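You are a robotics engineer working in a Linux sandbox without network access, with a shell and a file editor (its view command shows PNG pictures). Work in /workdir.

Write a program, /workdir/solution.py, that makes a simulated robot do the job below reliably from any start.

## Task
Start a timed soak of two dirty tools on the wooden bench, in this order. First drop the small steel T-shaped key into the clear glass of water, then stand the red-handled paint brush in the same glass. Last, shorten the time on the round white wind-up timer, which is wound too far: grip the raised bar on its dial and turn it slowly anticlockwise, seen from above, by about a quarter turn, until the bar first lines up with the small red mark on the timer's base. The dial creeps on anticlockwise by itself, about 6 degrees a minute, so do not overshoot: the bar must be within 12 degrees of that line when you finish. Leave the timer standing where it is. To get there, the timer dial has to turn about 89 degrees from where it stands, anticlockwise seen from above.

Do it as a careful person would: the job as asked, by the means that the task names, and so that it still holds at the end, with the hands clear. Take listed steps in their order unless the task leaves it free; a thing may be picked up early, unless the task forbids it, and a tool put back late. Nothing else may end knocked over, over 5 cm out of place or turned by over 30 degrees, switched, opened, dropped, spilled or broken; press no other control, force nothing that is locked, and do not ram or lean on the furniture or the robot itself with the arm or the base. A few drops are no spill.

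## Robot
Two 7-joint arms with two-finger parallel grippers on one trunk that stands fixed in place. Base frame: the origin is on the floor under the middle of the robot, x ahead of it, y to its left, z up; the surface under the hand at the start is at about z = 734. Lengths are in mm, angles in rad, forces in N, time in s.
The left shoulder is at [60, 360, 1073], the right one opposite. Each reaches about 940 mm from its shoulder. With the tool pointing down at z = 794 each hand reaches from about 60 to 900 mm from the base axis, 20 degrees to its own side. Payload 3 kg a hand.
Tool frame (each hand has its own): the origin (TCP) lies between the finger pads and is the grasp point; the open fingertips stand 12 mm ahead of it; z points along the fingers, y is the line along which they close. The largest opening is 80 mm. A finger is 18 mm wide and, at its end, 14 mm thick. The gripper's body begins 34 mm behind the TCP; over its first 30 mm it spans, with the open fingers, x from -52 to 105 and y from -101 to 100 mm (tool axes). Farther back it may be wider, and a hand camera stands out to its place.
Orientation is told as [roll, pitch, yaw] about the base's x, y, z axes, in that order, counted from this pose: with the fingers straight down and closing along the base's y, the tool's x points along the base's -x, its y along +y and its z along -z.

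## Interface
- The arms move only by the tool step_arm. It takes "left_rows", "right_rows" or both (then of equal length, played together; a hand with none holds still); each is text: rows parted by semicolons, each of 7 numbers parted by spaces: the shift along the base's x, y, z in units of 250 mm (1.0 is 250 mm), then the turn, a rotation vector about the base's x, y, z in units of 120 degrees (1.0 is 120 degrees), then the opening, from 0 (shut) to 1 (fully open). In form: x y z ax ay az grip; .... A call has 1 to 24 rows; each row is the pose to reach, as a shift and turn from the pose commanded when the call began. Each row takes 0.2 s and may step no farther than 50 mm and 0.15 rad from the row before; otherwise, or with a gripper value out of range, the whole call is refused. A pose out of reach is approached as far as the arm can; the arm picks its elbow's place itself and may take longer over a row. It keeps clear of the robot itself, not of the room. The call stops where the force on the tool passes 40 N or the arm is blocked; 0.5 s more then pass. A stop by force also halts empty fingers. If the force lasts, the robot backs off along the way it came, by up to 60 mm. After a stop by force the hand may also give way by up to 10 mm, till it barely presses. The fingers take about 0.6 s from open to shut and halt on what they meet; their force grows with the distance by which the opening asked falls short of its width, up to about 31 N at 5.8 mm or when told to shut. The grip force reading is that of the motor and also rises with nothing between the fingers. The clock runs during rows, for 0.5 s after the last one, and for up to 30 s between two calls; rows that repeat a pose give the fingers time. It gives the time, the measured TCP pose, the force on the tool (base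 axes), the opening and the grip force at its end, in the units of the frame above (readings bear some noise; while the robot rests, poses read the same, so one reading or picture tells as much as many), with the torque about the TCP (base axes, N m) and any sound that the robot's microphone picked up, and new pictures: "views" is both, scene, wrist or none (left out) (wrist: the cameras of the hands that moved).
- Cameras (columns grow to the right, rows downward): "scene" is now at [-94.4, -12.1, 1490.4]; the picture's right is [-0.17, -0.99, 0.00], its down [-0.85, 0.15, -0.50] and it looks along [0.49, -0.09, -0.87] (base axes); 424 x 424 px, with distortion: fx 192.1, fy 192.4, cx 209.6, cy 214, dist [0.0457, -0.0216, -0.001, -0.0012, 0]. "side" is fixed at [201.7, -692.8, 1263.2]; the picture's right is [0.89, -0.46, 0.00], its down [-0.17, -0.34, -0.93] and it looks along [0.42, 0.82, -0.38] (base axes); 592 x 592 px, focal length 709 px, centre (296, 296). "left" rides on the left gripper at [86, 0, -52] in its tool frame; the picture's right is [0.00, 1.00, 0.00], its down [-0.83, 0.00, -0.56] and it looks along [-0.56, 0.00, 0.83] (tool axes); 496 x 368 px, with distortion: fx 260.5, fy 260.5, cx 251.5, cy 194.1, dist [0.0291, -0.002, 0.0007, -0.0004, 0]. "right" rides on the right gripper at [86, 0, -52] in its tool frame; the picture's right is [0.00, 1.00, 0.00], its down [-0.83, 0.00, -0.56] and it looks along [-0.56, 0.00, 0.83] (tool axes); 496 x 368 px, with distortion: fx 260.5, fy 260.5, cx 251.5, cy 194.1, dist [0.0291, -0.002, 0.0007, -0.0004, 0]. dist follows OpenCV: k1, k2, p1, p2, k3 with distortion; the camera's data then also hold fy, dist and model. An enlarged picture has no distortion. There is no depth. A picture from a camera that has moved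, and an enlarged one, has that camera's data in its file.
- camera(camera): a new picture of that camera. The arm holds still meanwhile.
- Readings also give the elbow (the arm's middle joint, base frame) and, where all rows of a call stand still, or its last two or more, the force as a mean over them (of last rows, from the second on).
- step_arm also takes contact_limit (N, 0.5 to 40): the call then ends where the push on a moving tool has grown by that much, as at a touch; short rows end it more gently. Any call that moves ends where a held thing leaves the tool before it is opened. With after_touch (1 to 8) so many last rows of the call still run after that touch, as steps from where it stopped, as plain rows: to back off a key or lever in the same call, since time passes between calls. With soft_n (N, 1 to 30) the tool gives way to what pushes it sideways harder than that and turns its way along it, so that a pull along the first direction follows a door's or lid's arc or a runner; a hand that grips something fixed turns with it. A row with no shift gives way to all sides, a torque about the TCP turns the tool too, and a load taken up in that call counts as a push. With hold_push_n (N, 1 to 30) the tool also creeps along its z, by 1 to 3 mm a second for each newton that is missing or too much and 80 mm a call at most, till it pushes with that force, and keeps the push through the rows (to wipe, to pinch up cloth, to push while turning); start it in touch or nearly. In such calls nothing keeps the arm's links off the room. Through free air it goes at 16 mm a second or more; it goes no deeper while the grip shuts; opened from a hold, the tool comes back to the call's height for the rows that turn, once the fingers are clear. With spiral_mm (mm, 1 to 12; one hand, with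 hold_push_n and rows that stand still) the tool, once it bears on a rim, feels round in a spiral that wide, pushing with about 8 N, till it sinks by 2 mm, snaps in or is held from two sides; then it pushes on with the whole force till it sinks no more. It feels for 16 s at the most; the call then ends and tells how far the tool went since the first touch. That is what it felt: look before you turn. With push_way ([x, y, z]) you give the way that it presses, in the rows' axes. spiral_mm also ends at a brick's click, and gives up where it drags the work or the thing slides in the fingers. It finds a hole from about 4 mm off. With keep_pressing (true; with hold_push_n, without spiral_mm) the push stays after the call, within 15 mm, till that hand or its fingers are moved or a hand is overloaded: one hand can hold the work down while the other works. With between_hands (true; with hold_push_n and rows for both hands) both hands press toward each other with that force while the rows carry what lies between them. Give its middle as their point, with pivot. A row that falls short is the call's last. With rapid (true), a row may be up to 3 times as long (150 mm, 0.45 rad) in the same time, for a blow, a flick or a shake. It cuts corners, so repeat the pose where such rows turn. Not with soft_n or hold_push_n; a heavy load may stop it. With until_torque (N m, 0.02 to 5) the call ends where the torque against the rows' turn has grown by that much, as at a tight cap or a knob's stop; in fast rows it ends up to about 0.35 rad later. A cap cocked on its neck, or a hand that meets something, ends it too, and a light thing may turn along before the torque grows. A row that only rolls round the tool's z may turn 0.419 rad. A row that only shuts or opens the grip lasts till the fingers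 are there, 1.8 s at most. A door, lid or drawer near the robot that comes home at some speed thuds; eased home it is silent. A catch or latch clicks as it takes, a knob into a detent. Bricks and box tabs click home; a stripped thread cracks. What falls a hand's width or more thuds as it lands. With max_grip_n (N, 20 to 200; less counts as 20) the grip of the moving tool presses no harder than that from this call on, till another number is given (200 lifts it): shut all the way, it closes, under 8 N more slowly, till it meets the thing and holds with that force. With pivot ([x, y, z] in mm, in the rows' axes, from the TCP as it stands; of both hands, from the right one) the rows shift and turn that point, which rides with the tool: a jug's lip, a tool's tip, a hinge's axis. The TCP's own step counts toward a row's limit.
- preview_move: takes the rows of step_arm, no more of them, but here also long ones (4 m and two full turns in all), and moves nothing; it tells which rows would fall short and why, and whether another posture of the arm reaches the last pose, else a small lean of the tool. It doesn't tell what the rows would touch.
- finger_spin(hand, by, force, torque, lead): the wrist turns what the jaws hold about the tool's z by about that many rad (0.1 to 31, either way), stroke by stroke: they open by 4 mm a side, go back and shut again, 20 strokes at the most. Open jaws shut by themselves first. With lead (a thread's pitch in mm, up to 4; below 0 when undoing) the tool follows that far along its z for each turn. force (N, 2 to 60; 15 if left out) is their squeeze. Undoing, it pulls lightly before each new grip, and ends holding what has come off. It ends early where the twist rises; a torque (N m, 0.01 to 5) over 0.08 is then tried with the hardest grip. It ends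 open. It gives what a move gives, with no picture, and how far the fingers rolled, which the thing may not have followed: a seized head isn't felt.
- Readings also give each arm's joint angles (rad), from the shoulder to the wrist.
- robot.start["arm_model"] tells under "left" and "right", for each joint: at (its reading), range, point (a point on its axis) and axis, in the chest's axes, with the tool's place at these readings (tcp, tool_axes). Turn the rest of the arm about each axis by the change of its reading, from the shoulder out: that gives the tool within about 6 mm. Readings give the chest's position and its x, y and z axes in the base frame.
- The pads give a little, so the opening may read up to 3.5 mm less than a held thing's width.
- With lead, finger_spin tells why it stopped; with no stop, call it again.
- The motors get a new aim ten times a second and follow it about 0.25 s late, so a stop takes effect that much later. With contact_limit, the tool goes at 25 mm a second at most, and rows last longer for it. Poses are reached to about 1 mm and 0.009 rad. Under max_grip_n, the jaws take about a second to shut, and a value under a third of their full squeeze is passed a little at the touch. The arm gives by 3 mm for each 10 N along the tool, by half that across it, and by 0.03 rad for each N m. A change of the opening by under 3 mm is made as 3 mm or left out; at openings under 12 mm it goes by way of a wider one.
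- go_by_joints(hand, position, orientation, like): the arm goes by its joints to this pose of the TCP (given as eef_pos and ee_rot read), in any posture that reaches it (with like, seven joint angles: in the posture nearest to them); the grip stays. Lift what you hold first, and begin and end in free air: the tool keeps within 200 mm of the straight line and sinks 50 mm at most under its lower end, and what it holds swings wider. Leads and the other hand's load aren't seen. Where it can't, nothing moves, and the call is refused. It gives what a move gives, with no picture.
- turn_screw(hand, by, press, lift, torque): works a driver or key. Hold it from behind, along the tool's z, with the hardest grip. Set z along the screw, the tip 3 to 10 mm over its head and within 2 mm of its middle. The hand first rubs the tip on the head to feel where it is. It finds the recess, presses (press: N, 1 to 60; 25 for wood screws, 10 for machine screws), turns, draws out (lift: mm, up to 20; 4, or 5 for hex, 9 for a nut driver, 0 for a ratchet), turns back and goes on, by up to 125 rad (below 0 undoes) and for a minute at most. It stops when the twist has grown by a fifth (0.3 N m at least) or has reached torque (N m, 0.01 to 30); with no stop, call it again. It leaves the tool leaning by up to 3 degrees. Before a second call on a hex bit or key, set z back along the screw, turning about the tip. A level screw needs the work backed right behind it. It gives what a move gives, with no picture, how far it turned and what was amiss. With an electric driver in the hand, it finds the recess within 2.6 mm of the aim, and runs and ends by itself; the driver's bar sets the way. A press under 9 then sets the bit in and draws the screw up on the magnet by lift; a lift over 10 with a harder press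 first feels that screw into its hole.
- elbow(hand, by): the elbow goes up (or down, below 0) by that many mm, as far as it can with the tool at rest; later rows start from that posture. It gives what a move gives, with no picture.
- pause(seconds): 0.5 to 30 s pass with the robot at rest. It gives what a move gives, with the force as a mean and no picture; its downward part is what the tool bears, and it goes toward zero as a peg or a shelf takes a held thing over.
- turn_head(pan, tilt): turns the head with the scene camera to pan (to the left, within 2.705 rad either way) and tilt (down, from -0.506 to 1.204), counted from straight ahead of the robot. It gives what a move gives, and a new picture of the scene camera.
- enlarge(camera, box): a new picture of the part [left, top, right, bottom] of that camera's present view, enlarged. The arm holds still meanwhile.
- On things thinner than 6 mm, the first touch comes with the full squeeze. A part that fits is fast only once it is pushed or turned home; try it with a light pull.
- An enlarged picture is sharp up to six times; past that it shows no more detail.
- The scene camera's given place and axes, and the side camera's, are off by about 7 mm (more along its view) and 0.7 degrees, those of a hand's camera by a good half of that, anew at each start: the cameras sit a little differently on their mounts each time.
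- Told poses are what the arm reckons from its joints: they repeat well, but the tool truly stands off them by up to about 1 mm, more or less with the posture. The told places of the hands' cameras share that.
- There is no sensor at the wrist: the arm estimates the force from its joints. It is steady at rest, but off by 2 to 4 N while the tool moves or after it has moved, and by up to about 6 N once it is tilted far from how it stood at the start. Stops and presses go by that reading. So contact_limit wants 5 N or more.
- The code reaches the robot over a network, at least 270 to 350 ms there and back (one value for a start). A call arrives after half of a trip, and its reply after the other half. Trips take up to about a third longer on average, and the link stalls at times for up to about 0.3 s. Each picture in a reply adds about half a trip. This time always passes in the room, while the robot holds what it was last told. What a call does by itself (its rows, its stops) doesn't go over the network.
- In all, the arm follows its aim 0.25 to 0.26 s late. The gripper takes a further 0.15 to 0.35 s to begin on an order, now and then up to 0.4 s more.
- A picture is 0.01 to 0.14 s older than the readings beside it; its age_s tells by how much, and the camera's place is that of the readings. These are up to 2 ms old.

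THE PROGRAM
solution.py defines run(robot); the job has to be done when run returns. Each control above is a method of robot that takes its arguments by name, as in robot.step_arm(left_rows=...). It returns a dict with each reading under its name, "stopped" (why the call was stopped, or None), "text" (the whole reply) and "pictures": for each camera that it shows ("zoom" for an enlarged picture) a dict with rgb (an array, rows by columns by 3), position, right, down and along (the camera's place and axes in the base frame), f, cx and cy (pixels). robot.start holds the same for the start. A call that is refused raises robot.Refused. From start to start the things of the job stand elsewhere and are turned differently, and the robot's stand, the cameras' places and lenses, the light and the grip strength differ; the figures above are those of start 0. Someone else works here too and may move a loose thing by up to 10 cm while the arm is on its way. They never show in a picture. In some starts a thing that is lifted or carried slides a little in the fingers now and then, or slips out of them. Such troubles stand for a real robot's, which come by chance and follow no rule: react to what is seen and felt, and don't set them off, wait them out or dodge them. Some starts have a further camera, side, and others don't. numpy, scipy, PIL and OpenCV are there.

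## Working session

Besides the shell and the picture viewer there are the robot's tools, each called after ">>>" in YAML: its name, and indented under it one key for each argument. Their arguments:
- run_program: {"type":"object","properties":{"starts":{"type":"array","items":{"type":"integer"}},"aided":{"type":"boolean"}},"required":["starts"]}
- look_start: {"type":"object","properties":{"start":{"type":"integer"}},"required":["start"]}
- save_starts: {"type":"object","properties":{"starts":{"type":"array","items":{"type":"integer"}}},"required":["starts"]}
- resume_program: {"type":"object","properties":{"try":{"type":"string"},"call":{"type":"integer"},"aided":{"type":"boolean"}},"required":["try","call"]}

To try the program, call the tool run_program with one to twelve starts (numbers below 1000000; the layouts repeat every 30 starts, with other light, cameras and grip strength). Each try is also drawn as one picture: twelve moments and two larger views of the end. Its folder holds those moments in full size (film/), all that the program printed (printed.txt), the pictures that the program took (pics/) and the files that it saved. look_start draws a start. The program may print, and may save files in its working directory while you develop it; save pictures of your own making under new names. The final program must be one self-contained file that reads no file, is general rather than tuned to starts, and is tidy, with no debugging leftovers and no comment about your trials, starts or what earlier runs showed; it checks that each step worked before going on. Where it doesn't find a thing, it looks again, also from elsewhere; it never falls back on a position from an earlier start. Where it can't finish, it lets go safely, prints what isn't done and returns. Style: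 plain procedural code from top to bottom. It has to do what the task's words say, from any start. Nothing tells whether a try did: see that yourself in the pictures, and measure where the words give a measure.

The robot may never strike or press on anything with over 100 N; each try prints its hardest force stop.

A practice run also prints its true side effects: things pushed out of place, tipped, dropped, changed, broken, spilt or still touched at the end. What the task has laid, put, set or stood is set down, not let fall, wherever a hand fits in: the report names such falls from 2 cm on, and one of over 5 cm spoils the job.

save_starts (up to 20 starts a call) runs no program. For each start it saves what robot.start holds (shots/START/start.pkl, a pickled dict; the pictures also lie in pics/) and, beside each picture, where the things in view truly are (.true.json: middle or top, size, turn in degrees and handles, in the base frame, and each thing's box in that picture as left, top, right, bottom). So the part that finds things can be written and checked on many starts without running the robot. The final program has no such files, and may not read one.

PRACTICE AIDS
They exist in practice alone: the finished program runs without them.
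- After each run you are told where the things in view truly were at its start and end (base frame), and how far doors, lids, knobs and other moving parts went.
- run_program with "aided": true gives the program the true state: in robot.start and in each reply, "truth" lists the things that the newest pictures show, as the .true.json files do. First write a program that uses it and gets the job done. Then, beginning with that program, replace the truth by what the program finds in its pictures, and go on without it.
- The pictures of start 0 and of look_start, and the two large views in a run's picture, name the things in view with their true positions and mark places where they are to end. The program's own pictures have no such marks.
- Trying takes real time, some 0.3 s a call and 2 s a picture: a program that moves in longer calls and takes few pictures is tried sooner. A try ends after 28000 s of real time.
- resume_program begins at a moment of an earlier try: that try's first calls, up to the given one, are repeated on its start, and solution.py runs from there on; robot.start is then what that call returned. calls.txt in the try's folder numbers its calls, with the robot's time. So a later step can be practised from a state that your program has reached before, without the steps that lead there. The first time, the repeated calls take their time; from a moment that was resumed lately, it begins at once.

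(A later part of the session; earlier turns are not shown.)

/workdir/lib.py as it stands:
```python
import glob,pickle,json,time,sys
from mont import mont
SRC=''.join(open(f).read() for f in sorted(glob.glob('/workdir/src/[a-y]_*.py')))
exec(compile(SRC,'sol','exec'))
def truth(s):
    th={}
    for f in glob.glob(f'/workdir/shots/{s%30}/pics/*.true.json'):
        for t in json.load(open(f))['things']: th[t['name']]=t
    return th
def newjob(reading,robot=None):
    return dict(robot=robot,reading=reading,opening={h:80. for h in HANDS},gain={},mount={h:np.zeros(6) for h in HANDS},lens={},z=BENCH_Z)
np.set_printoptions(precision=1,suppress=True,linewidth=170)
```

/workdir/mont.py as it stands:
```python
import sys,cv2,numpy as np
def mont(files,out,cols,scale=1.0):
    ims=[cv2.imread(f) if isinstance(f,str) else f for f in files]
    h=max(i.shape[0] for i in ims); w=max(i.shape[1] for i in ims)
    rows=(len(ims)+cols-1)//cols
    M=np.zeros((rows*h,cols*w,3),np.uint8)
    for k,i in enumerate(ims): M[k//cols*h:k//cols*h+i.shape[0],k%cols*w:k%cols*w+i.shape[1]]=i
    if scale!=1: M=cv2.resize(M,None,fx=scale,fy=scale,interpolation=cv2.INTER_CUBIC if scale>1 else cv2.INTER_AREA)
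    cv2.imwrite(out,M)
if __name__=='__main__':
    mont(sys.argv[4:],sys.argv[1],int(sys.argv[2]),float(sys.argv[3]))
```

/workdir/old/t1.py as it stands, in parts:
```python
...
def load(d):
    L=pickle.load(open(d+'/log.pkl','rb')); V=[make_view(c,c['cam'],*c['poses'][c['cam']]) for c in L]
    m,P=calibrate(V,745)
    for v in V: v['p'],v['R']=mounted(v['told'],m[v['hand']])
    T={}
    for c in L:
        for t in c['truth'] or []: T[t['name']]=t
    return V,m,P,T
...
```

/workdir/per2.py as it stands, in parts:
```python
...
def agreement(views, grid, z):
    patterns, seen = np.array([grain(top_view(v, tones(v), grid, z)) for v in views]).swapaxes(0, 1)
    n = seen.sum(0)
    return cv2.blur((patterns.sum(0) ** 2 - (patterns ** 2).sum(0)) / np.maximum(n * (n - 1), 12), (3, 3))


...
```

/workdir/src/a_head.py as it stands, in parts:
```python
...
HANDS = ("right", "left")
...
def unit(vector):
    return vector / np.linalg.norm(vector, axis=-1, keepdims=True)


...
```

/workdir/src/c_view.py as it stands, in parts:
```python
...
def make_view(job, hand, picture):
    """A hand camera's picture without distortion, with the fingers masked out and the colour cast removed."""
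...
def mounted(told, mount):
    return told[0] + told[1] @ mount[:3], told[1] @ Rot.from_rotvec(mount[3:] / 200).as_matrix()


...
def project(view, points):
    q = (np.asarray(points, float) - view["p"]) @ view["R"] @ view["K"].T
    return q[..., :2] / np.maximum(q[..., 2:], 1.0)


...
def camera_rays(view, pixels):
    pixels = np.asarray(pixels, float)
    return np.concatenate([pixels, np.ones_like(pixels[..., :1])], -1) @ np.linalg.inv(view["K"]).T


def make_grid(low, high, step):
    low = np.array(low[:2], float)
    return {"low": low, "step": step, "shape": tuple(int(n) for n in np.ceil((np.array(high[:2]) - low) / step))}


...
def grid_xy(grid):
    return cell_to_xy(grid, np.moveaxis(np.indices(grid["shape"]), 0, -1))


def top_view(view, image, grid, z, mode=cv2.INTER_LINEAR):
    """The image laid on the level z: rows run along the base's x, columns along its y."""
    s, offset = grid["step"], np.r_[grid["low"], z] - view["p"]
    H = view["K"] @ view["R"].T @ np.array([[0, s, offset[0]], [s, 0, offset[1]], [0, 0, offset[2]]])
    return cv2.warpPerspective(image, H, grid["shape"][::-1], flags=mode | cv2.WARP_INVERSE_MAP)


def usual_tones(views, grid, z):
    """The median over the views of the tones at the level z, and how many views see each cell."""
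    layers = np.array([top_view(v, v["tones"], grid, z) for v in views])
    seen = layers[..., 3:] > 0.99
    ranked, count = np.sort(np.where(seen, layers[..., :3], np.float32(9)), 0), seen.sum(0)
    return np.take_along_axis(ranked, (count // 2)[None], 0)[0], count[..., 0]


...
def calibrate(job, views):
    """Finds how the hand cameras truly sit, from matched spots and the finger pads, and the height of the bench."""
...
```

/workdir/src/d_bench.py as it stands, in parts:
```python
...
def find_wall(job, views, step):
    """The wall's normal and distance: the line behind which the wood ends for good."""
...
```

>>> run_program:
  starts: [34,39,42,44,48,50,53,57]
  aided: true

```text
start 34: the program ran to its end; ended at 72 s after 38 calls; force stops 0; side effects: none; picture: runs/008_start34/film.png
truly, at the start (base frame, mm): small steel t key middle [586.0, -30.0, 738.0], turned 5.0 degrees; glass tumbler middle [595.0, 42.0, 780.0], turned -90.0 degrees; medium red paint brush middle [641.0, 166.0, 741.0], turned 31.0 degrees; timer dial middle [717.0, -63.0, 763.0], turned to 268.8 degrees (shut 0.0, open 330.0); black and red screwdriver middle [661.0, -332.0, 749.0], turned -53.0 degrees; brown capacitor middle [690.0, -165.0, 757.0], turned -64.0 degrees; keyboard power slider middle [676.0, -145.0, 751.0], slid to 0.0 (shut 0.0, open 5.0); brown capacitor middle [699.0, -161.0, 757.0], turned -63.0 degrees; junction box lid middle [582.0, -409.0, 758.0], turned -134.0 degrees; black keyboard middle [696.0, -221.0, 745.0], turned -63.0 degrees; green aaa battery middle [711.0, -150.0, 747.0], turned -63.0 degrees; grey aaa battery middle [691.0, -111.0, 747.0], turned -63.0 degrees; white junction box middle [579.0, -405.0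, 745.0], turned -134.0 degrees; black webbing strap middle [617.0, 311.0, 743.0], its own corners [[614.0, 184.0, 735.0], [606.0, 344.0, 747.0], [587.0, 368.0, 741.0], [584.0, 191.0, 735.0]], 88% lying open; round wind-up timer middle [717.0, -63.0, 747.0], turned -63.0 degrees; carriage guide rod middle [791.0, -245.0, 752.0], slid to 0.0 (shut 0.0, open 26.0)
truly, at the end (base frame, mm): small steel t key middle [586.0, -30.0, 738.0], turned 5.0 degrees; glass tumbler middle [595.0, 42.0, 780.0], turned -90.0 degrees; medium red paint brush middle [641.0, 166.0, 741.0], turned 31.0 degrees; timer dial middle [717.0, -63.0, 763.0], turned to 261.6 degrees (shut 0.0, open 330.0); junction box lid middle [582.0, -409.0, 758.0], turned -134.0 degrees; white junction box middle [579.0, -405.0, 745.0], turned -134.0 degrees; black aerial middle [570.0, 500.0, 740.0], turned -90.0 degrees; black webbing strap middle [617.0, 311.0, 743.0], its own corners [[614.0, 184.0, 735.0], [606.0, 344.0, 747.0], [587.0, 368.0, 741.0], [584.0, 191.0, 735.0]], 88% lying open; pale grey light switch middle [627.0, 348.0, 740.0], turned -73.0 degrees; black and red screwdriver middle [661.0, -332.0, 749.0], turned -53.0 degrees; blue plastic clip middle [599.0, -548.0, 744.0], turned -90.0 degrees; clear case lid middle [752.0, -450.0, 760.0], turned to -0.0 degrees (shut 0.0, open 150.0); small black speaker middle [744.0, -444.0, 746.0], turned 174.0 degrees; round yellow sticker middle [746.0, 520.0, 762.0], its own corners [[735.0, 531.0, 762.0], [735.0, 509.0, 762.0], [761.0, 509.0, 762.0], [761.0, 531.0, 762.0]], 100% lying open; clear plastic case middle [752.0, -450.0, 746.0], turned 174.0 degrees; red perfume bottle middle [771.0, 379.0, 749.0], turned 35.0 degrees
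truly, parts that move: timer dial turns from 0 (shut) to 330 (open) degrees: 268.8 at the start, 261.6 to 268.8 on the way, 261.6 at the end; keyboard power slider slides from 0 (shut) to 5 (open) mm: 0 at the start, 0 to 0 on the way, 0 at the end; carriage guide rod slides from 0 (shut) to 26 (open) mm: 0 at the start, 0 to 0 on the way, 0 at the end; clear case lid turns from 0 (shut) to 150 (open) degrees: -0 at the start, -0 to -0 on the way, -0 at the end; keyboard battery spring slides from 0 (shut) to 6 (open) mm: 2.6 at the start, 2.6 to 2.6 on the way, 2.6 at the end

start 39: the program ran to its end; ended at 76 s after 38 calls; force stops 0; side effects: none; picture: runs/008_start39/film.png
truly, at the start (base frame, mm): small steel t key middle [727.0, 39.0, 738.0], turned 62.0 degrees; glass tumbler middle [619.0, 26.0, 780.0], turned -88.0 degrees; medium red paint brush middle [691.0, 166.0, 741.0], turned 31.0 degrees; timer dial middle [767.0, -63.0, 763.0], turned to 268.9 degrees (shut 0.0, open 330.0); black and red screwdriver middle [711.0, -332.0, 749.0], turned -53.0 degrees; keyboard power slider middle [726.0, -145.0, 751.0], slid to 0.0 (shut 0.0, open 5.0); brown capacitor middle [740.0, -165.0, 757.0], turned -64.0 degrees; brown capacitor middle [749.0, -161.0, 757.0], turned -63.0 degrees; black webbing strap middle [667.0, 311.0, 743.0], its own corners [[664.0, 184.0, 735.0], [656.0, 344.0, 747.0], [637.0, 368.0, 741.0], [634.0, 191.0, 735.0]], 88% lying open; grey aaa battery middle [741.0, -111.0, 747.0], turned -63.0 degrees; black keyboard middle [746.0, -221.0, 745.0], turned -63.0 degrees; green aaa battery middle [761.0, -150.0, 747.0], turned -63.0 degrees; junction box lid middle [632.0, -409.0, 758.0], turned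 -134.0 degrees; pale grey light switch middle [677.0, 348.0, 740.0], turned -73.0 degrees; round wind-up timer middle [767.0, -63.0, 747.0], turned -63.0 degrees; white junction box middle [629.0, -405.0, 745.0], turned -134.0 degrees
truly, at the end (base frame, mm): small steel t key middle [727.0, 39.0, 738.0], turned 62.0 degrees; glass tumbler middle [619.0, 26.0, 780.0], turned -88.0 degrees; medium red paint brush middle [691.0, 166.0, 741.0], turned 31.0 degrees; timer dial middle [767.0, -63.0, 763.0], turned to 261.2 degrees (shut 0.0, open 330.0); junction box lid middle [632.0, -409.0, 758.0], turned -134.0 degrees; white junction box middle [629.0, -405.0, 745.0], turned -134.0 degrees; black aerial middle [620.0, 500.0, 740.0], turned -90.0 degrees; black webbing strap middle [667.0, 311.0, 743.0], its own corners [[664.0, 184.0, 735.0], [656.0, 344.0, 747.0], [637.0, 368.0, 741.0], [634.0, 191.0, 735.0]], 88% lying open; pale grey light switch middle [677.0, 348.0, 740.0], turned -73.0 degrees; black and red screwdriver middle [711.0, -332.0, 749.0], turned -53.0 degrees; blue plastic clip middle [649.0, -548.0, 744.0], turned -90.0 degrees; clear case lid middle [802.0, -450.0, 760.0], turned to -0.0 degrees (shut 0.0, open 150.0); small black speaker middle [794.0, -444.0, 746.0], turned 174.0 degrees; round yellow sticker middle [796.0, 520.0, 762.0], its own corners [[785.0, 531.0, 762.0], [785.0, 509.0, 762.0], [811.0, 509.0, 762.0], [811.0, 531.0, 762.0]], 100% lying open; clear plastic case middle [802.0, -450.0, 746.0], turned 174.0 degrees; red perfume bottle middle [821.0, 379.0, 749.0], turned 35.0 degrees
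truly, parts that move: timer dial turns from 0 (shut) to 330 (open) degrees: 268.9 at the start, 261.2 to 268.9 on the way, 261.2 at the end; keyboard power slider slides from 0 (shut) to 5 (open) mm: 0 at the start, 0 to 0 on the way, 0 at the end; clear case lid turns from 0 (shut) to 150 (open) degrees: -0 at the start, -0 to -0 on the way, -0 at the end; keyboard battery spring slides from 0 (shut) to 6 (open) mm: 2.6 at the start, 2.6 to 2.6 on the way, 2.6 at the end; carriage guide rod slides from 0 (shut) to 26 (open) mm: 0 at the start, 0 to 0 on the way, 0 at the end

start 42: the program ran to its end; ended at 72 s after 38 calls; force stops 0; side effects: none; picture: runs/008_start42/film.png
truly, at the start (base frame, mm): small steel t key middle [530.0, -87.0, 738.0], turned 0.0 degrees; glass tumbler middle [545.0, -8.0, 780.0], turned -90.0 degrees; medium red paint brush middle [591.0, 116.0, 741.0], turned 31.0 degrees; timer dial middle [667.0, -113.0, 763.0], turned to 268.9 degrees (shut 0.0, open 330.0); black webbing strap middle [567.0, 262.0, 743.0], its own corners [[564.0, 134.0, 735.0], [556.0, 294.0, 747.0], [537.0, 318.0, 741.0], [534.0, 141.0, 735.0]], 88% lying open; pale grey light switch middle [577.0, 298.0, 740.0], turned -73.0 degrees; black and red screwdriver middle [611.0, -382.0, 749.0], turned -53.0 degrees; brown capacitor middle [640.0, -215.0, 757.0], turned -64.0 degrees; brown capacitor middle [649.0, -210.0, 757.0], turned -63.0 degrees; big led bulb middle [670.0, 115.0, 766.0], turned -76.0 degrees; black keyboard middle [646.0, -271.0, 745.0], turned -63.0 degrees; keyboard power slider middle [626.0, -195.0, 751.0], slid to 0.0 (shut 0.0, open 5.0); green aaa battery middle [661.0, -200.0, 747.0], turned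 -63.0 degrees; carriage guide rod middle [741.0, -295.0, 752.0], slid to 0.0 (shut 0.0, open 26.0); black power adapter middle [601.0, 61.0, 749.0], turned 176.0 degrees; blue bottle opener middle [696.0, 257.0, 736.0], turned -150.0 degrees
truly, at the end (base frame, mm): small steel t key middle [530.0, -87.0, 738.0], turned 0.0 degrees; glass tumbler middle [545.0, -8.0, 780.0], turned -90.0 degrees; medium red paint brush middle [591.0, 116.0, 741.0], turned 31.0 degrees; timer dial middle [667.0, -113.0, 763.0], turned to 261.6 degrees (shut 0.0, open 330.0); junction box lid middle [532.0, -459.0, 758.0], turned -134.0 degrees; black aerial middle [520.0, 450.0, 740.0], turned -90.0 degrees; white junction box middle [529.0, -455.0, 745.0], turned -134.0 degrees; black and red screwdriver middle [611.0, -382.0, 749.0], turned -53.0 degrees; pale grey light switch middle [577.0, 298.0, 740.0], turned -73.0 degrees; black webbing strap middle [567.0, 262.0, 743.0], its own corners [[564.0, 134.0, 735.0], [556.0, 294.0, 747.0], [537.0, 318.0, 741.0], [534.0, 141.0, 735.0]], 88% lying open; blue plastic clip middle [549.0, -598.0, 744.0], turned -90.0 degrees; white card insert middle [580.0, 610.0, 763.0], turned -167.0 degrees; round yellow sticker middle [696.0, 470.0, 762.0], its own corners [[685.0, 481.0, 762.0], [685.0, 459.0, 762.0], [711.0, 459.0, 762.0], [711.0, 481.0, 762.0]], 100% lying open; black keyboard middle [646.0, -271.0, 745.0], turned -63.0 degrees; black trim bar middle [638.0, 557.0, 741.0], turned -159.0 degrees; white power adapter middle [696.0, 471.0, 748.0], turned -90.0 degrees
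truly, parts that move: timer dial turns from 0 (shut) to 330 (open) degrees: 268.9 at the start, 261.6 to 268.9 on the way, 261.6 at the end; keyboard power slider slides from 0 (shut) to 5 (open) mm: 0 at the start, 0 to 0 on the way, 0 at the end; carriage guide rod slides from 0 (shut) to 26 (open) mm: 0 at the start, 0 to 0 on the way, 0 at the end; clear case lid turns from 0 (shut) to 150 (open) degrees: -0 at the start, -0 to -0 on the way, -0 at the end; keyboard battery spring slides from 0 (shut) to 6 (open) mm: 2.6 at the start, 2.6 to 2.6 on the way, 2.6 at the end

start 44: the program ran to its end; ended at 74 s after 38 calls; force stops 0; side effects: none; picture: runs/008_start44/film.png
truly, at the start (base frame, mm): small steel t key middle [619.0, -85.0, 738.0], turned 10.0 degrees; glass tumbler middle [595.0, -8.0, 780.0], turned -90.0 degrees; medium red paint brush middle [641.0, 117.0, 741.0], turned 31.0 degrees; timer dial middle [717.0, -113.0, 763.0], turned to 268.8 degrees (shut 0.0, open 330.0); big led bulb middle [720.0, 115.0, 766.0], turned -76.0 degrees; black webbing strap middle [616.0, 262.0, 743.0], its own corners [[614.0, 135.0, 735.0], [606.0, 295.0, 747.0], [587.0, 318.0, 741.0], [584.0, 142.0, 735.0]], 88% lying open; black power adapter middle [651.0, 61.0, 749.0], turned 176.0 degrees; black and red screwdriver middle [661.0, -382.0, 749.0], turned -53.0 degrees; pale grey light switch middle [627.0, 298.0, 740.0], turned -73.0 degrees; brown capacitor middle [690.0, -215.0, 757.0], turned -64.0 degrees; keyboard power slider middle [676.0, -195.0, 751.0], slid to 0.0 (shut 0.0, open 5.0); brown capacitor middle [699.0, -210.0, 757.0], turned -63.0 degrees; blue bottle opener middle [746.0, 257.0, 736.0], turned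 -150.0 degrees; black keyboard middle [696.0, -271.0, 745.0], turned -63.0 degrees; junction box lid middle [582.0, -459.0, 758.0], turned -134.0 degrees; green aaa battery middle [711.0, -200.0, 747.0], turned -63.0 degrees
truly, at the end (base frame, mm): small steel t key middle [619.0, -85.0, 738.0], turned 10.0 degrees; glass tumbler middle [595.0, -8.0, 780.0], turned -90.0 degrees; medium red paint brush middle [641.0, 117.0, 741.0], turned 31.0 degrees; timer dial middle [717.0, -113.0, 763.0], turned to 261.4 degrees (shut 0.0, open 330.0); junction box lid middle [582.0, -459.0, 758.0], turned -134.0 degrees; black aerial middle [570.0, 450.0, 740.0], turned -90.0 degrees; white junction box middle [579.0, -455.0, 745.0], turned -134.0 degrees; black and red screwdriver middle [661.0, -382.0, 749.0], turned -53.0 degrees; pale grey light switch middle [627.0, 298.0, 740.0], turned -73.0 degrees; black webbing strap middle [616.0, 262.0, 743.0], its own corners [[614.0, 135.0, 735.0], [606.0, 295.0, 747.0], [587.0, 318.0, 741.0], [584.0, 142.0, 735.0]], 88% lying open; blue plastic clip middle [599.0, -598.0, 744.0], turned -90.0 degrees; white card insert middle [630.0, 610.0, 763.0], turned -167.0 degrees; round yellow sticker middle [746.0, 470.0, 762.0], its own corners [[735.0, 481.0, 762.0], [735.0, 459.0, 762.0], [761.0, 459.0, 762.0], [761.0, 481.0, 762.0]], 100% lying open; black keyboard middle [696.0, -271.0, 745.0], turned -63.0 degrees; black trim bar middle [688.0, 557.0, 741.0], turned -159.0 degrees; white power adapter middle [746.0, 471.0, 748.0], turned -90.0 degrees
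truly, parts that move: timer dial turns from 0 (shut) to 330 (open) degrees: 268.8 at the start, 261.4 to 268.8 on the way, 261.4 at the end; keyboard power slider slides from 0 (shut) to 5 (open) mm: 0 at the start, 0 to 0 on the way, 0 at the end; keyboard battery spring slides from 0 (shut) to 6 (open) mm: 2.6 at the start, 2.6 to 2.6 on the way, 2.6 at the end; clear case lid turns from 0 (shut) to 150 (open) degrees: -0 at the start, -0 to -0 on the way, -0 at the end; carriage guide rod slides from 0 (shut) to 26 (open) mm: 0 at the start, 0 to 0 on the way, 0 at the end

start 48: the program ran to its end; ended at 74 s after 38 calls; force stops 0; side effects: none; picture: runs/008_start48/film.png
truly, at the start (base frame, mm): small steel t key middle [822.0, -1.0, 738.0], turned -19.0 degrees; glass tumbler middle [645.0, -8.0, 780.0], turned -90.0 degrees; medium red paint brush middle [691.0, 117.0, 741.0], turned 31.0 degrees; timer dial middle [767.0, -113.0, 763.0], turned to 268.9 degrees (shut 0.0, open 330.0); black webbing strap middle [666.0, 262.0, 743.0], its own corners [[664.0, 135.0, 735.0], [656.0, 295.0, 747.0], [637.0, 318.0, 741.0], [634.0, 142.0, 735.0]], 88% lying open; pale grey light switch middle [677.0, 298.0, 740.0], turned -73.0 degrees; black power adapter middle [701.0, 61.0, 749.0], turned 176.0 degrees; big led bulb middle [770.0, 115.0, 766.0], turned -76.0 degrees; keyboard power slider middle [726.0, -195.0, 751.0], slid to 0.0 (shut 0.0, open 5.0); black aerial middle [620.0, 450.0, 740.0], turned -90.0 degrees; brown capacitor middle [740.0, -215.0, 757.0], turned -64.0 degrees; blue bottle opener middle [796.0, 257.0, 736.0], turned -150.0 degrees; brown capacitor middle [749.0, -210.0, 757.0], turned -63.0 degrees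; grey aaa battery middle [741.0, -161.0, 747.0], turned -63.0 degrees; black and red screwdriver middle [711.0, -382.0, 749.0], turned -53.0 degrees; green aaa battery middle [761.0, -200.0, 747.0], turned -63.0 degrees
truly, at the end (base frame, mm): small steel t key middle [822.0, -1.0, 738.0], turned -19.0 degrees; glass tumbler middle [645.0, -8.0, 780.0], turned -90.0 degrees; medium red paint brush middle [691.0, 117.0, 741.0], turned 31.0 degrees; timer dial middle [767.0, -113.0, 763.0], turned to 261.5 degrees (shut 0.0, open 330.0); junction box lid middle [632.0, -459.0, 758.0], turned -134.0 degrees; black aerial middle [620.0, 450.0, 740.0], turned -90.0 degrees; white junction box middle [629.0, -455.0, 745.0], turned -134.0 degrees; black and red screwdriver middle [711.0, -382.0, 749.0], turned -53.0 degrees; pale grey light switch middle [677.0, 298.0, 740.0], turned -73.0 degrees; black webbing strap middle [666.0, 262.0, 743.0], its own corners [[664.0, 135.0, 735.0], [656.0, 295.0, 747.0], [637.0, 318.0, 741.0], [634.0, 142.0, 735.0]], 88% lying open; blue plastic clip middle [649.0, -598.0, 744.0], turned -90.0 degrees; white card insert middle [680.0, 610.0, 763.0], turned -167.0 degrees; round yellow sticker middle [796.0, 470.0, 762.0], its own corners [[785.0, 481.0, 762.0], [785.0, 459.0, 762.0], [811.0, 459.0, 762.0], [811.0, 481.0, 762.0]], 100% lying open; black keyboard middle [746.0, -271.0, 745.0], turned -63.0 degrees; black trim bar middle [738.0, 557.0, 741.0], turned -159.0 degrees; white power adapter middle [796.0, 471.0, 748.0], turned -90.0 degrees
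truly, parts that move: timer dial turns from 0 (shut) to 330 (open) degrees: 268.9 at the start, 261.5 to 268.9 on the way, 261.5 at the end; keyboard power slider slides from 0 (shut) to 5 (open) mm: 0 at the start, 0 to 0 on the way, 0 at the end; clear case lid turns from 0 (shut) to 150 (open) degrees: -0 at the start, -0 to -0 on the way, -0 at the end; keyboard battery spring slides from 0 (shut) to 6 (open) mm: 2.6 at the start, 2.6 to 2.6 on the way, 2.6 at the end; carriage guide rod slides from 0 (shut) to 26 (open) mm: 0 at the start, 0 to 0 on the way, 0 at the end

start 50: the program ran to its end; ended at 76 s after 38 calls; force stops 0; side effects: none; picture: runs/008_start50/film.png
truly, at the start (base frame, mm): small steel t key middle [733.0, 33.0, 738.0], turned -99.0 degrees; glass tumbler middle [653.0, 5.0, 780.0], turned 168.0 degrees; medium red paint brush middle [691.0, 166.0, 741.0], turned 31.0 degrees; timer dial middle [767.0, -63.0, 763.0], turned to 268.9 degrees (shut 0.0, open 330.0); black webbing strap middle [667.0, 311.0, 743.0], its own corners [[664.0, 184.0, 735.0], [656.0, 344.0, 747.0], [637.0, 368.0, 741.0], [634.0, 191.0, 735.0]], 88% lying open; black and red screwdriver middle [711.0, -332.0, 749.0], turned -53.0 degrees; pale grey light switch middle [677.0, 348.0, 740.0], turned -73.0 degrees; junction box lid middle [632.0, -409.0, 758.0], turned -134.0 degrees; keyboard power slider middle [726.0, -145.0, 751.0], slid to 0.0 (shut 0.0, open 5.0); brown capacitor middle [740.0, -165.0, 757.0], turned -64.0 degrees; white junction box middle [629.0, -405.0, 745.0], turned -134.0 degrees; brown capacitor middle [749.0, -161.0, 757.0], turned -63.0 degrees; black keyboard middle [746.0, -221.0, 745.0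], turned -63.0 degrees; grey aaa battery middle [741.0, -111.0, 747.0], turned -63.0 degrees; big led bulb middle [770.0, 165.0, 766.0], turned -76.0 degrees; green aaa battery middle [761.0, -150.0, 747.0], turned -63.0 degrees
truly, at the end (base frame, mm): small steel t key middle [733.0, 33.0, 738.0], turned -99.0 degrees; glass tumbler middle [653.0, 5.0, 780.0], turned 168.0 degrees; medium red paint brush middle [691.0, 166.0, 741.0], turned 31.0 degrees; timer dial middle [767.0, -63.0, 763.0], turned to 261.3 degrees (shut 0.0, open 330.0); junction box lid middle [632.0, -409.0, 758.0], turned -134.0 degrees; white junction box middle [629.0, -405.0, 745.0], turned -134.0 degrees; black aerial middle [620.0, 500.0, 740.0], turned -90.0 degrees; black webbing strap middle [667.0, 311.0, 743.0], its own corners [[664.0, 184.0, 735.0], [656.0, 344.0, 747.0], [637.0, 368.0, 741.0], [634.0, 191.0, 735.0]], 88% lying open; pale grey light switch middle [677.0, 348.0, 740.0], turned -73.0 degrees; black and red screwdriver middle [711.0, -332.0, 749.0], turned -53.0 degrees; blue plastic clip middle [649.0, -548.0, 744.0], turned -90.0 degrees; clear case lid middle [802.0, -450.0, 760.0], turned to -0.0 degrees (shut 0.0, open 150.0); small black speaker middle [794.0, -444.0, 746.0], turned 174.0 degrees; clear plastic case middle [802.0, -450.0, 746.0], turned 174.0 degrees; red perfume bottle middle [821.0, 379.0, 749.0], turned 35.0 degrees; black keyboard middle [746.0, -221.0, 745.0], turned -63.0 degrees
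truly, parts that move: timer dial turns from 0 (shut) to 330 (open) degrees: 268.9 at the start, 261.3 to 268.9 on the way, 261.3 at the end; keyboard power slider slides from 0 (shut) to 5 (open) mm: 0 at the start, 0 to 0 on the way, 0 at the end; clear case lid turns from 0 (shut) to 150 (open) degrees: -0 at the start, -0 to -0 on the way, -0 at the end; keyboard battery spring slides from 0 (shut) to 6 (open) mm: 2.6 at the start, 2.6 to 2.6 on the way, 2.6 at the end; carriage guide rod slides from 0 (shut) to 26 (open) mm: 0 at the start, 0 to 0 on the way, 0 at the end

start 53: the program ran to its end; ended at 71 s after 38 calls; force stops 0; side effects: none; picture: runs/008_start53/film.png
truly, at the start (base frame, mm): small steel t key middle [567.0, -82.0, 738.0], turned -171.0 degrees; glass tumbler middle [595.0, -8.0, 780.0], turned -90.0 degrees; medium red paint brush middle [641.0, 116.0, 741.0], turned 31.0 degrees; timer dial middle [717.0, -113.0, 763.0], turned to 268.8 degrees (shut 0.0, open 330.0); brown capacitor middle [690.0, -215.0, 757.0], turned -64.0 degrees; keyboard power slider middle [676.0, -195.0, 751.0], slid to 0.0 (shut 0.0, open 5.0); brown capacitor middle [699.0, -211.0, 757.0], turned -63.0 degrees; black and red screwdriver middle [661.0, -382.0, 749.0], turned -53.0 degrees; black keyboard middle [696.0, -271.0, 745.0], turned -63.0 degrees; green aaa battery middle [711.0, -200.0, 747.0], turned -63.0 degrees; grey aaa battery middle [691.0, -161.0, 747.0], turned -63.0 degrees; round wind-up timer middle [717.0, -113.0, 747.0], turned -63.0 degrees; carriage guide rod middle [791.0, -295.0, 752.0], slid to 0.0 (shut 0.0, open 26.0); junction box lid middle [582.0, -459.0, 758.0], turned -134.0 degrees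; black lens carriage middle [798.0, -225.0, 748.0], turned -90.0 degrees; black webbing strap middle [617.0, 261.0, 743.0], its own corners [[614.0, 134.0, 735.0], [606.0, 294.0, 747.0], [587.0, 318.0, 741.0], [584.0, 141.0, 735.0]], 88% lying open
truly, at the end (base frame, mm): small steel t key middle [567.0, -82.0, 738.0], turned -171.0 degrees; glass tumbler middle [595.0, -8.0, 780.0], turned -90.0 degrees; medium red paint brush middle [641.0, 116.0, 741.0], turned 31.0 degrees; timer dial middle [717.0, -113.0, 763.0], turned to 261.7 degrees (shut 0.0, open 330.0); junction box lid middle [582.0, -459.0, 758.0], turned -134.0 degrees; black aerial middle [570.0, 450.0, 740.0], turned -90.0 degrees; white junction box middle [579.0, -455.0, 745.0], turned -134.0 degrees; black and red screwdriver middle [661.0, -382.0, 749.0], turned -53.0 degrees; pale grey light switch middle [627.0, 298.0, 740.0], turned -73.0 degrees; black webbing strap middle [617.0, 261.0, 743.0], its own corners [[614.0, 134.0, 735.0], [606.0, 294.0, 747.0], [587.0, 318.0, 741.0], [584.0, 141.0, 735.0]], 88% lying open; blue plastic clip middle [599.0, -598.0, 744.0], turned -90.0 degrees; white card insert middle [630.0, 610.0, 763.0], turned -167.0 degrees; round yellow sticker middle [746.0, 470.0, 762.0], its own corners [[735.0, 481.0, 762.0], [735.0, 459.0, 762.0], [761.0, 459.0, 762.0], [761.0, 481.0, 762.0]], 100% lying open; black keyboard middle [696.0, -271.0, 745.0], turned -63.0 degrees; black trim bar middle [688.0, 557.0, 741.0], turned -159.0 degrees; white power adapter middle [746.0, 471.0, 748.0], turned -90.0 degrees
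truly, parts that move: timer dial turns from 0 (shut) to 330 (open) degrees: 268.8 at the start, 261.7 to 268.8 on the way, 261.7 at the end; keyboard power slider slides from 0 (shut) to 5 (open) mm: 0 at the start, 0 to 0 on the way, 0 at the end; carriage guide rod slides from 0 (shut) to 26 (open) mm: 0 at the start, 0 to 0 on the way, 0 at the end; clear case lid turns from 0 (shut) to 150 (open) degrees: -0 at the start, -0 to -0 on the way, -0 at the end; keyboard battery spring slides from 0 (shut) to 6 (open) mm: 2.6 at the start, 2.6 to 2.6 on the way, 2.6 at the end

start 57: the program ran to its end; ended at 73 s after 38 calls; force stops 0; side effects: none; picture: runs/008_start57/film.png
truly, at the start (base frame, mm): small steel t key middle [683.0, -49.0, 738.0], turned 17.0 degrees; glass tumbler middle [589.0, -96.0, 780.0], turned 14.0 degrees; medium red paint brush middle [641.0, 67.0, 741.0], turned 31.0 degrees; timer dial middle [717.0, -163.0, 763.0], turned to 268.9 degrees (shut 0.0, open 330.0); black webbing strap middle [616.0, 212.0, 743.0], its own corners [[614.0, 85.0, 735.0], [606.0, 245.0, 747.0], [587.0, 268.0, 741.0], [584.0, 92.0, 735.0]], 88% lying open; pale grey light switch middle [627.0, 248.0, 740.0], turned -73.0 degrees; black power adapter middle [651.0, 11.0, 749.0], turned 176.0 degrees; big led bulb middle [720.0, 65.0, 766.0], turned -76.0 degrees; brown capacitor middle [690.0, -265.0, 757.0], turned -64.0 degrees; black and red screwdriver middle [661.0, -432.0, 749.0], turned -53.0 degrees; keyboard power slider middle [676.0, -245.0, 751.0], slid to 0.0 (shut 0.0, open 5.0); brown capacitor middle [699.0, -260.0, 757.0], turned -63.0 degrees; blue bottle opener middle [746.0, 207.0, 736.0], turned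 -150.0 degrees; black aerial middle [570.0, 400.0, 740.0], turned -90.0 degrees; black keyboard middle [696.0, -321.0, 745.0], turned -63.0 degrees; green aaa battery middle [711.0, -250.0, 747.0], turned -63.0 degrees
truly, at the end (base frame, mm): small steel t key middle [683.0, -49.0, 738.0], turned 17.0 degrees; glass tumbler middle [589.0, -96.0, 780.0], turned 14.0 degrees; medium red paint brush middle [641.0, 67.0, 741.0], turned 31.0 degrees; timer dial middle [717.0, -163.0, 763.0], turned to 261.6 degrees (shut 0.0, open 330.0); black aerial middle [570.0, 400.0, 740.0], turned -90.0 degrees; junction box lid middle [582.0, -509.0, 758.0], turned -134.0 degrees; black and red screwdriver middle [661.0, -432.0, 749.0], turned -53.0 degrees; white junction box middle [579.0, -505.0, 745.0], turned -134.0 degrees; white card insert middle [630.0, 560.0, 763.0], turned -167.0 degrees; pale grey light switch middle [627.0, 248.0, 740.0], turned -73.0 degrees; black webbing strap middle [616.0, 212.0, 743.0], its own corners [[614.0, 85.0, 735.0], [606.0, 245.0, 747.0], [587.0, 268.0, 741.0], [584.0, 92.0, 735.0]], 88% lying open; black trim bar middle [688.0, 507.0, 741.0], turned -159.0 degrees; round yellow sticker middle [746.0, 420.0, 762.0], its own corners [[735.0, 431.0, 762.0], [735.0, 409.0, 762.0], [761.0, 409.0, 762.0], [761.0, 431.0, 762.0]], 100% lying open; black keyboard middle [696.0, -321.0, 745.0], turned -63.0 degrees; brown capacitor middle [690.0, -265.0, 757.0], turned -64.0 degrees; keyboard power slider middle [676.0, -245.0, 751.0], slid to 0.0 (shut 0.0, open 5.0)
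truly, parts that move: timer dial turns from 0 (shut) to 330 (open) degrees: 268.9 at the start, 261.6 to 268.9 on the way, 261.6 at the end; keyboard power slider slides from 0 (shut) to 5 (open) mm: 0 at the start, 0 to 0 on the way, 0 at the end; keyboard battery spring slides from 0 (shut) to 6 (open) mm: 2.6 at the start, 2.6 to 2.6 on the way, 2.6 at the end; perfume bottle sprayer slides from 0 (shut) to 2 (open) mm: -0 at the start, -0 to -0 on the way, -0 at the end; carriage guide rod slides from 0 (shut) to 26 (open) mm: 0 at the start, 0 to 0 on the way, 0 at the end
```

```bash
cd /workdir; cat >> lib.py <<'EOF'
def loadlog(d): return pickle.load(open(d+'/log.pkl','rb'))
def logviews(L,job=None):
    job=job or newjob(L[0][2]); V=[]
    for h in HANDS: make_view(job,h,L[0][2]['pictures'][h]) if L[0][2].get('pictures',{}).get(h) else None
    for i,(n,kw,r) in enumerate(L):
        if isinstance(r,str): continue
        if 'left_eef_pos' in r: job['reading']=r
        if n in('camera','enlarge') and kw['camera'] in HANDS:
            v=make_view(job,kw['camera'],list(r['pictures'].values())[0]); v['call']=i; v['zoom']=n=='enlarge'; v['truth']={t['name']:t for t in r.get('truth') or []}; v['t']=job['reading']['t']; V.append(v)
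    return job,V
def recal(job,V):
    for v in V: v['p'],v['R']=mounted(v['told'],job['mount'][v['hand']])
def bgr(v): return np.ascontiguousarray(v['rgb'][...,::-1])
def norm8(a,lo=None,hi=None):
    lo=np.percentile(a,1) if lo is None else lo; hi=np.percentile(a,99) if hi is None else hi
    return cv2.cvtColor(np.clip((a-lo)/(hi-lo)*255,0,255).astype(np.uint8),cv2.COLOR_GRAY2BGR)
EOF
cat > u2.py <<'EOF'
from lib import *
D=[]
for d in sorted(glob.glob('runs/008_*')):
    L=loadlog(d); job,V=logviews(L); calibrate(job,V[:12]); recal(job,V); s=int(d.split('start')[1]); T=truth(s)
    find_wall(job,V[:12],2.)
    print(s,round(job['z'],2),job['mount']['right'],job['mount']['left'],np.degrees(np.arcsin(job['wall'][0][1])).round(2),(job['wall'][1]-job['wall'][0]@T['timer dial']['centre'][:2]).round(1))
    job['reading']=None
    pickle.dump((job,V,T),open(f'view/d{s}.pkl','wb')); D+= [bgr(v) for v in V[12:15]]
for n,kw,r in L:
    if n=='preview_move': print({k:v for k,v in r.items() if k not in('pictures','truth')})
mont(D,'view/a.png',6,0.55)
EOF
python3 u2.py; cat runs/008_start57/calls.txt | cut -c1-60 | awk 'NR%2==1' | tr '\n' '|'
```

```text
34 735.38 [ 2.7 -0.8 -4.3  1.2 -0.6  0.3] [ 4.2 -3.8 -0.6 -0.4 -1.5 -0.2] 0.0 126.0
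39 737.62 [ 0.6 -1.8 -7.9  0.  -1.4  2.3] [ 3.2  0.7  3.9  0.1 -1.3  1. ] -0.5 125.5
42 738.38 [ 4.5 -2.2 -5.4 -1.6 -1.  -0.2] [ 2.1 -2.4  5.1 -1.4  0.5 -0.1] 0.0 126.0
44 737.12 [ 5.4  1.9 -0.3 -1.3 -0.2 -0.8] [-0.9 -1.7 -5.  -0.7 -0.1 -0.8] -0.25 125.5
48 738.12 [ 2.2  2.5  0.8  0.  -1.4 -0.2] [ 2.6 -2.7  7.1  0.2  1.  -0. ] 0.0 124.0
50 734.88 [ 2.1  2.8 -2.5  0.4 -0.1  0.7] [ 1.7  3.   2.   0.3  0.6 -0.5] 0.0 128.0
53 737.12 [-0.1  0.5  1.3  0.5 -0.2  0.3] [-3.8  3.9 -7.4  0.8  0.6 -0.4] -0.5 125.0
57 738.38 [ 2.   4.  -1.3  0.4  0.7 -0.1] [-1.7 -2.   2.  -0.8  2.1 -1.3] 0.0 126.0
{'stopped': None, 'text': 'right hand would fall short: row 2 (row 2: the arm is stretched; short by 158.0 mm and 0.0 rad; no clear posture reaches the last pose from here)', 'right hand would fall short': 'row 2 (row 2: the arm is stretched; short by 158.0 mm and 0.0 rad; no clear posture reaches the last pose from here)'}
{'stopped': None, 'text': 'every row is in reach', 'every row is in reach': ''}
1 1.8 s step_arm|3 4.7 s camera|5 8.1 s camera|7 11.4 s camera|9 14.7 s camera|11 18.2 s camera|13 21.8 s camera|15 28.7 s step_arm|17 32.1 s step_arm|19 35.4 s step_arm|21 38.8 s step_arm|23 42.3 s step_arm|25 45.8 s step_arm|27 54.4 s step_arm|29 56.2 s enlarge|31 60.1 s enlarge|33 64.1 s enlarge|35 68.1 s camera|37 68.9 s preview_move|
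```

View /workdir/view/a.png

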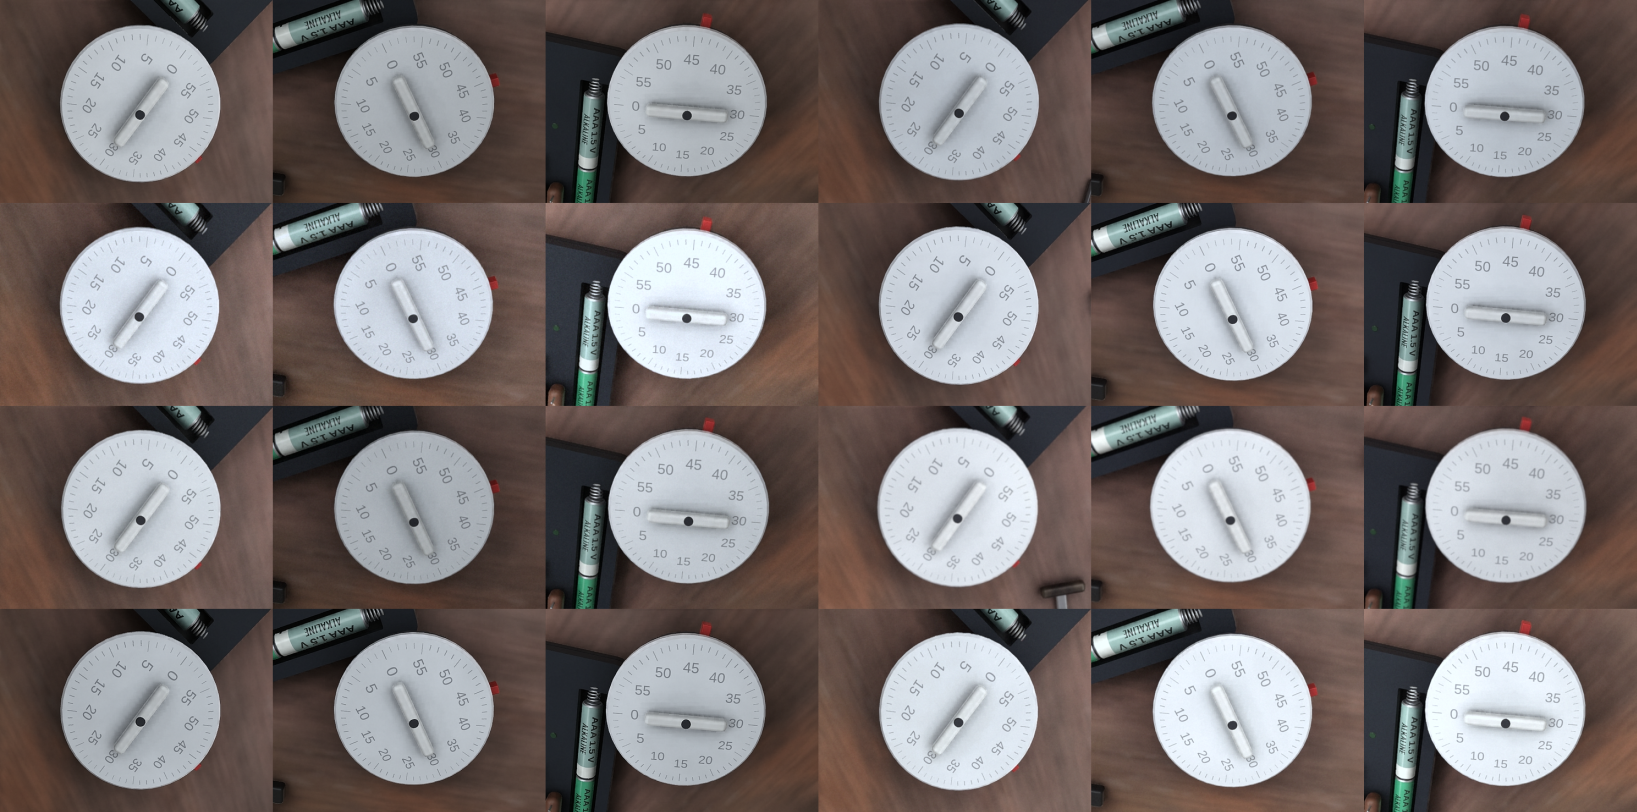

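```bash
cd /workdir; cat > u3.py <<'EOF'
from lib import *
import per2
D=[]
for s in (34,48,50):
    job,V,T=pickle.load(open(f'view/d{s}.pkl','rb')); c=np.array(T['timer dial']['centre']); V=V[:12]
    g=make_grid(c+[-230,-110,0],c+[145,340,0],1.0)
    u,n=usual_tones(V,g,738); u[n<1]=0
    D+=[norm8(u[...,0],3,5.5),norm8(u[...,2],0,.4),norm8(per2.agreement(V,g,826),0,1),norm8(usual_tones(V,g,765)[0][...,0],3,5.6)]
mont(D,'view/a.png',4,.9)
EOF
python3 u3.py
```

```text
(no output)
```

View /workdir/view/a.png

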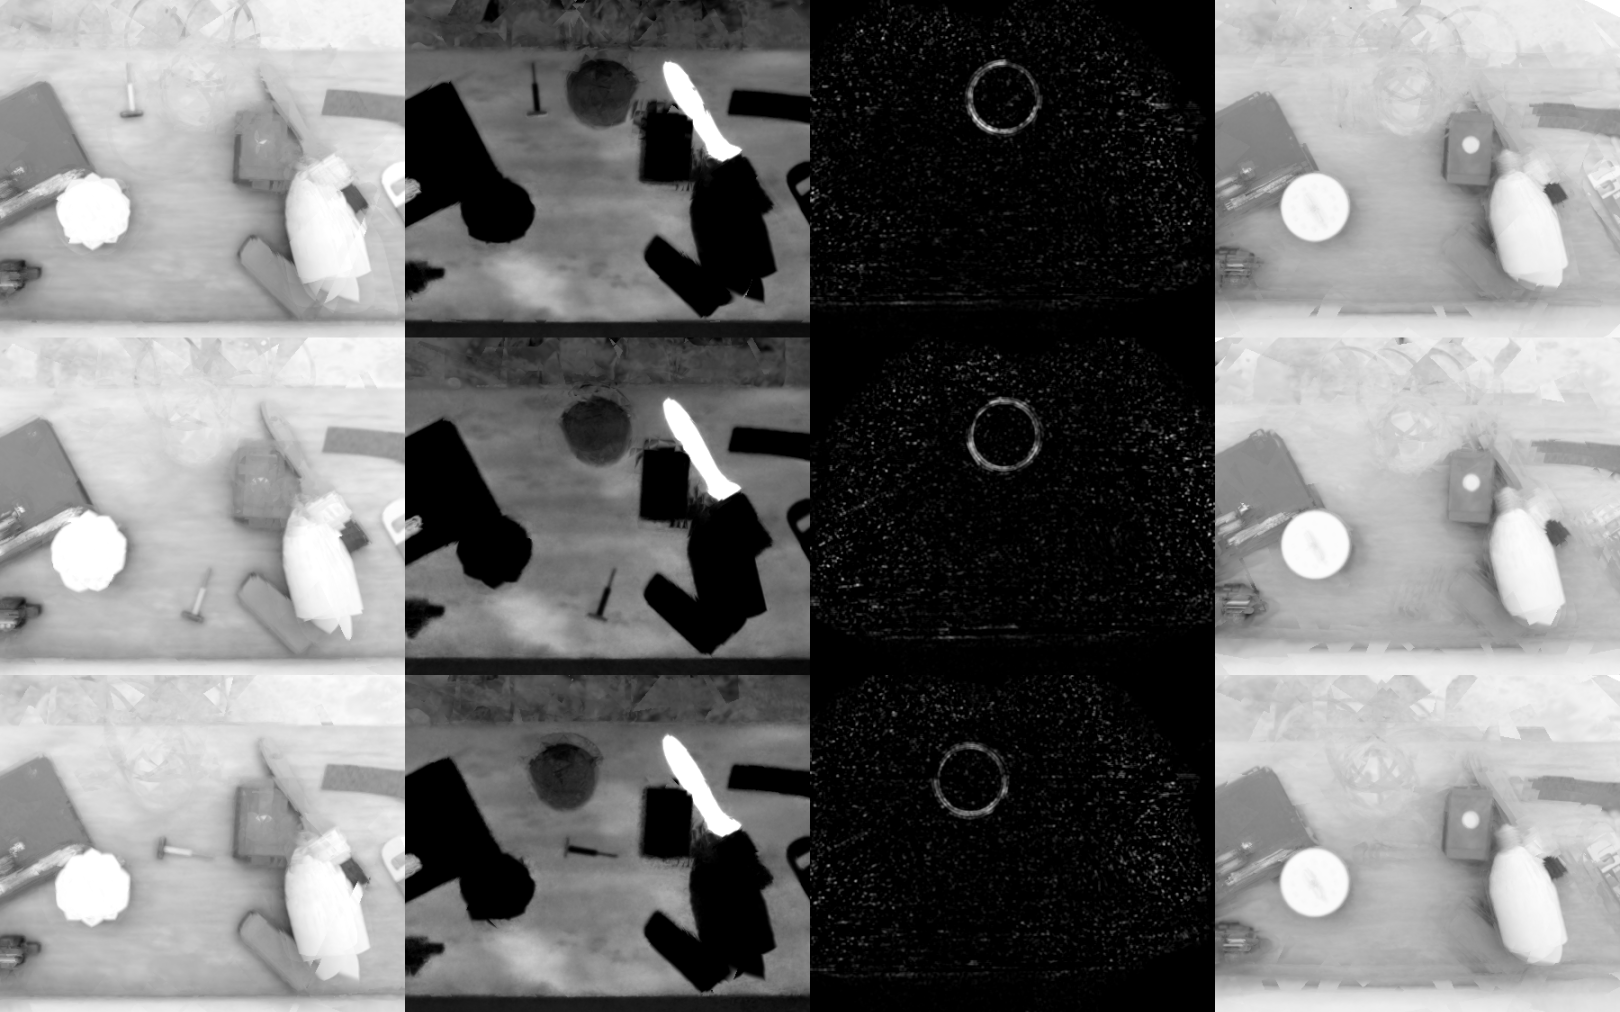

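```bash
cd /workdir; cat > u4.py <<'EOF'
from lib import *
def tri(V,px):
    A=np.zeros((3,3)); b=np.zeros(3)
    for v,q in zip(V,px):
        d=unit(v['R']@camera_rays(v,q)); M=np.eye(3)-np.outer(d,d); A+=M; b+=M@v['p']
    return np.linalg.solve(A,b)
D=[]
for s in (34,39,42,44,48,50,53,57):
    job,V,T=pickle.load(open(f'view/d{s}.pkl','rb')); c=np.array(T['timer dial']['centre']); Z=V[12:15]
    dots=[];tabs=[]
    for v in Z:
        u,w=project(v,c+[0,0,8]).astype(int); win=v['tones'][w-30:w+30,u-30:u+30,0]; m=win<(win.min()+np.median(win))/2
        r,cc=ndi.center_of_mass(m); dots.append([u-30+cc,w-30+r])
        m=v['tones'][...,2]>.6; r,cc=ndi.center_of_mass(m) if m.any() else (0,0); tabs.append([cc,r])
    dot=tri(Z,dots); tab=tri(Z[1:],tabs[1:])
    g=make_grid(c-34,c+34,.25); best=[]
    for z in np.arange(758,772,.5):
        L=np.array([top_view(v,v['tones'][...,0]-cv2.GaussianBlur(v['tones'][...,0],(0,0),4),g,z) for v in Z]); r=np.linalg.norm(grid_xy(g)-c[:2],axis=2); m=(r>20)&(r<32)
        best.append(((L.sum(0)**2)[m].sum(),z))
    import per2
    g=make_grid(c+[-160,-100,0],c+[110,300,0],1.5); wood=np.mean([top_view(v,v['wood'],g,734) for v in V[:12]],0)>.6
    zs=np.arange(728,741,1.); a=[(per2.agreement(V[:12],g,z)*wood).mean() for z in zs]; i=int(np.argmax(a)); p=np.polyfit(zs[i-2:i+3],a[i-2:i+3],2)
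    print(s,'dot',dot-c*[1,1,0],'dial z',max(best)[1],'tab',np.degrees(np.arctan2(*(tab-dot)[1::-1])).round(1),np.hypot(*(tab-dot)[:2]).round(1),tab[2].round(1),'bench',(-p[1]/2/p[0]).round(1),np.round(np.array(a)*100))
    if s in(34,50):
        g=make_grid(dot-48,dot+48,.25)
        D+=[norm8(top_view(v,v['tones'][...,0],g,dot[2]-1),4.6,5.5) for v in Z]
mont(D,'view/a.png',6,.65)
EOF
python3 u4.py
```

```text
34 dot [  0.1   0.5 772.8] dial z 767.0 tab 117.0 39.0 758.5 bench 735.1 [ 2.  3.  4.  7.  9. 12. 15. 16. 15. 13. 10.  7.  5.]
39 dot [ -0.    0.2 772.6] dial z 767.0 tab 117.1 39.2 758.8 bench 735.2 [ 2.  3.  4.  6.  9. 12. 14. 15. 14. 13. 10.  8.  6.]
42 dot [ -0.    0.3 772.8] dial z 767.0 tab 117.0 38.9 758.1 bench 735.8 [ 2.  2.  3.  4.  6.  9. 11. 12. 12. 11. 10.  8.  6.]
44 dot [  0.2   1.  772.2] dial z 766.5 tab 117.1 39.0 758.2 bench 734.4 [ 3.  4.  6.  8. 11. 13. 14. 14. 12. 10.  7.  5.  4.]
48 dot [  0.3   0.9 773.2] dial z 767.5 tab 117.3 39.0 759.3 bench 734.8 [ 2.  3.  5.  6.  8. 10. 12. 12. 11. 10.  8.  6.  4.]
50 dot [  0.5  -0.1 772.4] dial z 766.5 tab 117.3 39.3 758.0 bench 734.6 [ 3.  4.  5.  7.  9. 11. 12. 12. 11. 10.  8.  6.  5.]
53 dot [ -0.3   0.4 772.9] dial z 767.0 tab 117.1 39.1 759.1 bench 734.3 [ 3.  4.  6.  8. 11. 13. 14. 14. 12. 10.  8.  6.  4.]
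57 dot [  0.1   0.6 772.8] dial z 767.0 tab 117.1 39.0 758.5 bench 735.8 [ 2.  2.  3.  4.  6.  9. 11. 13. 13. 12. 10.  8.  6.]
```

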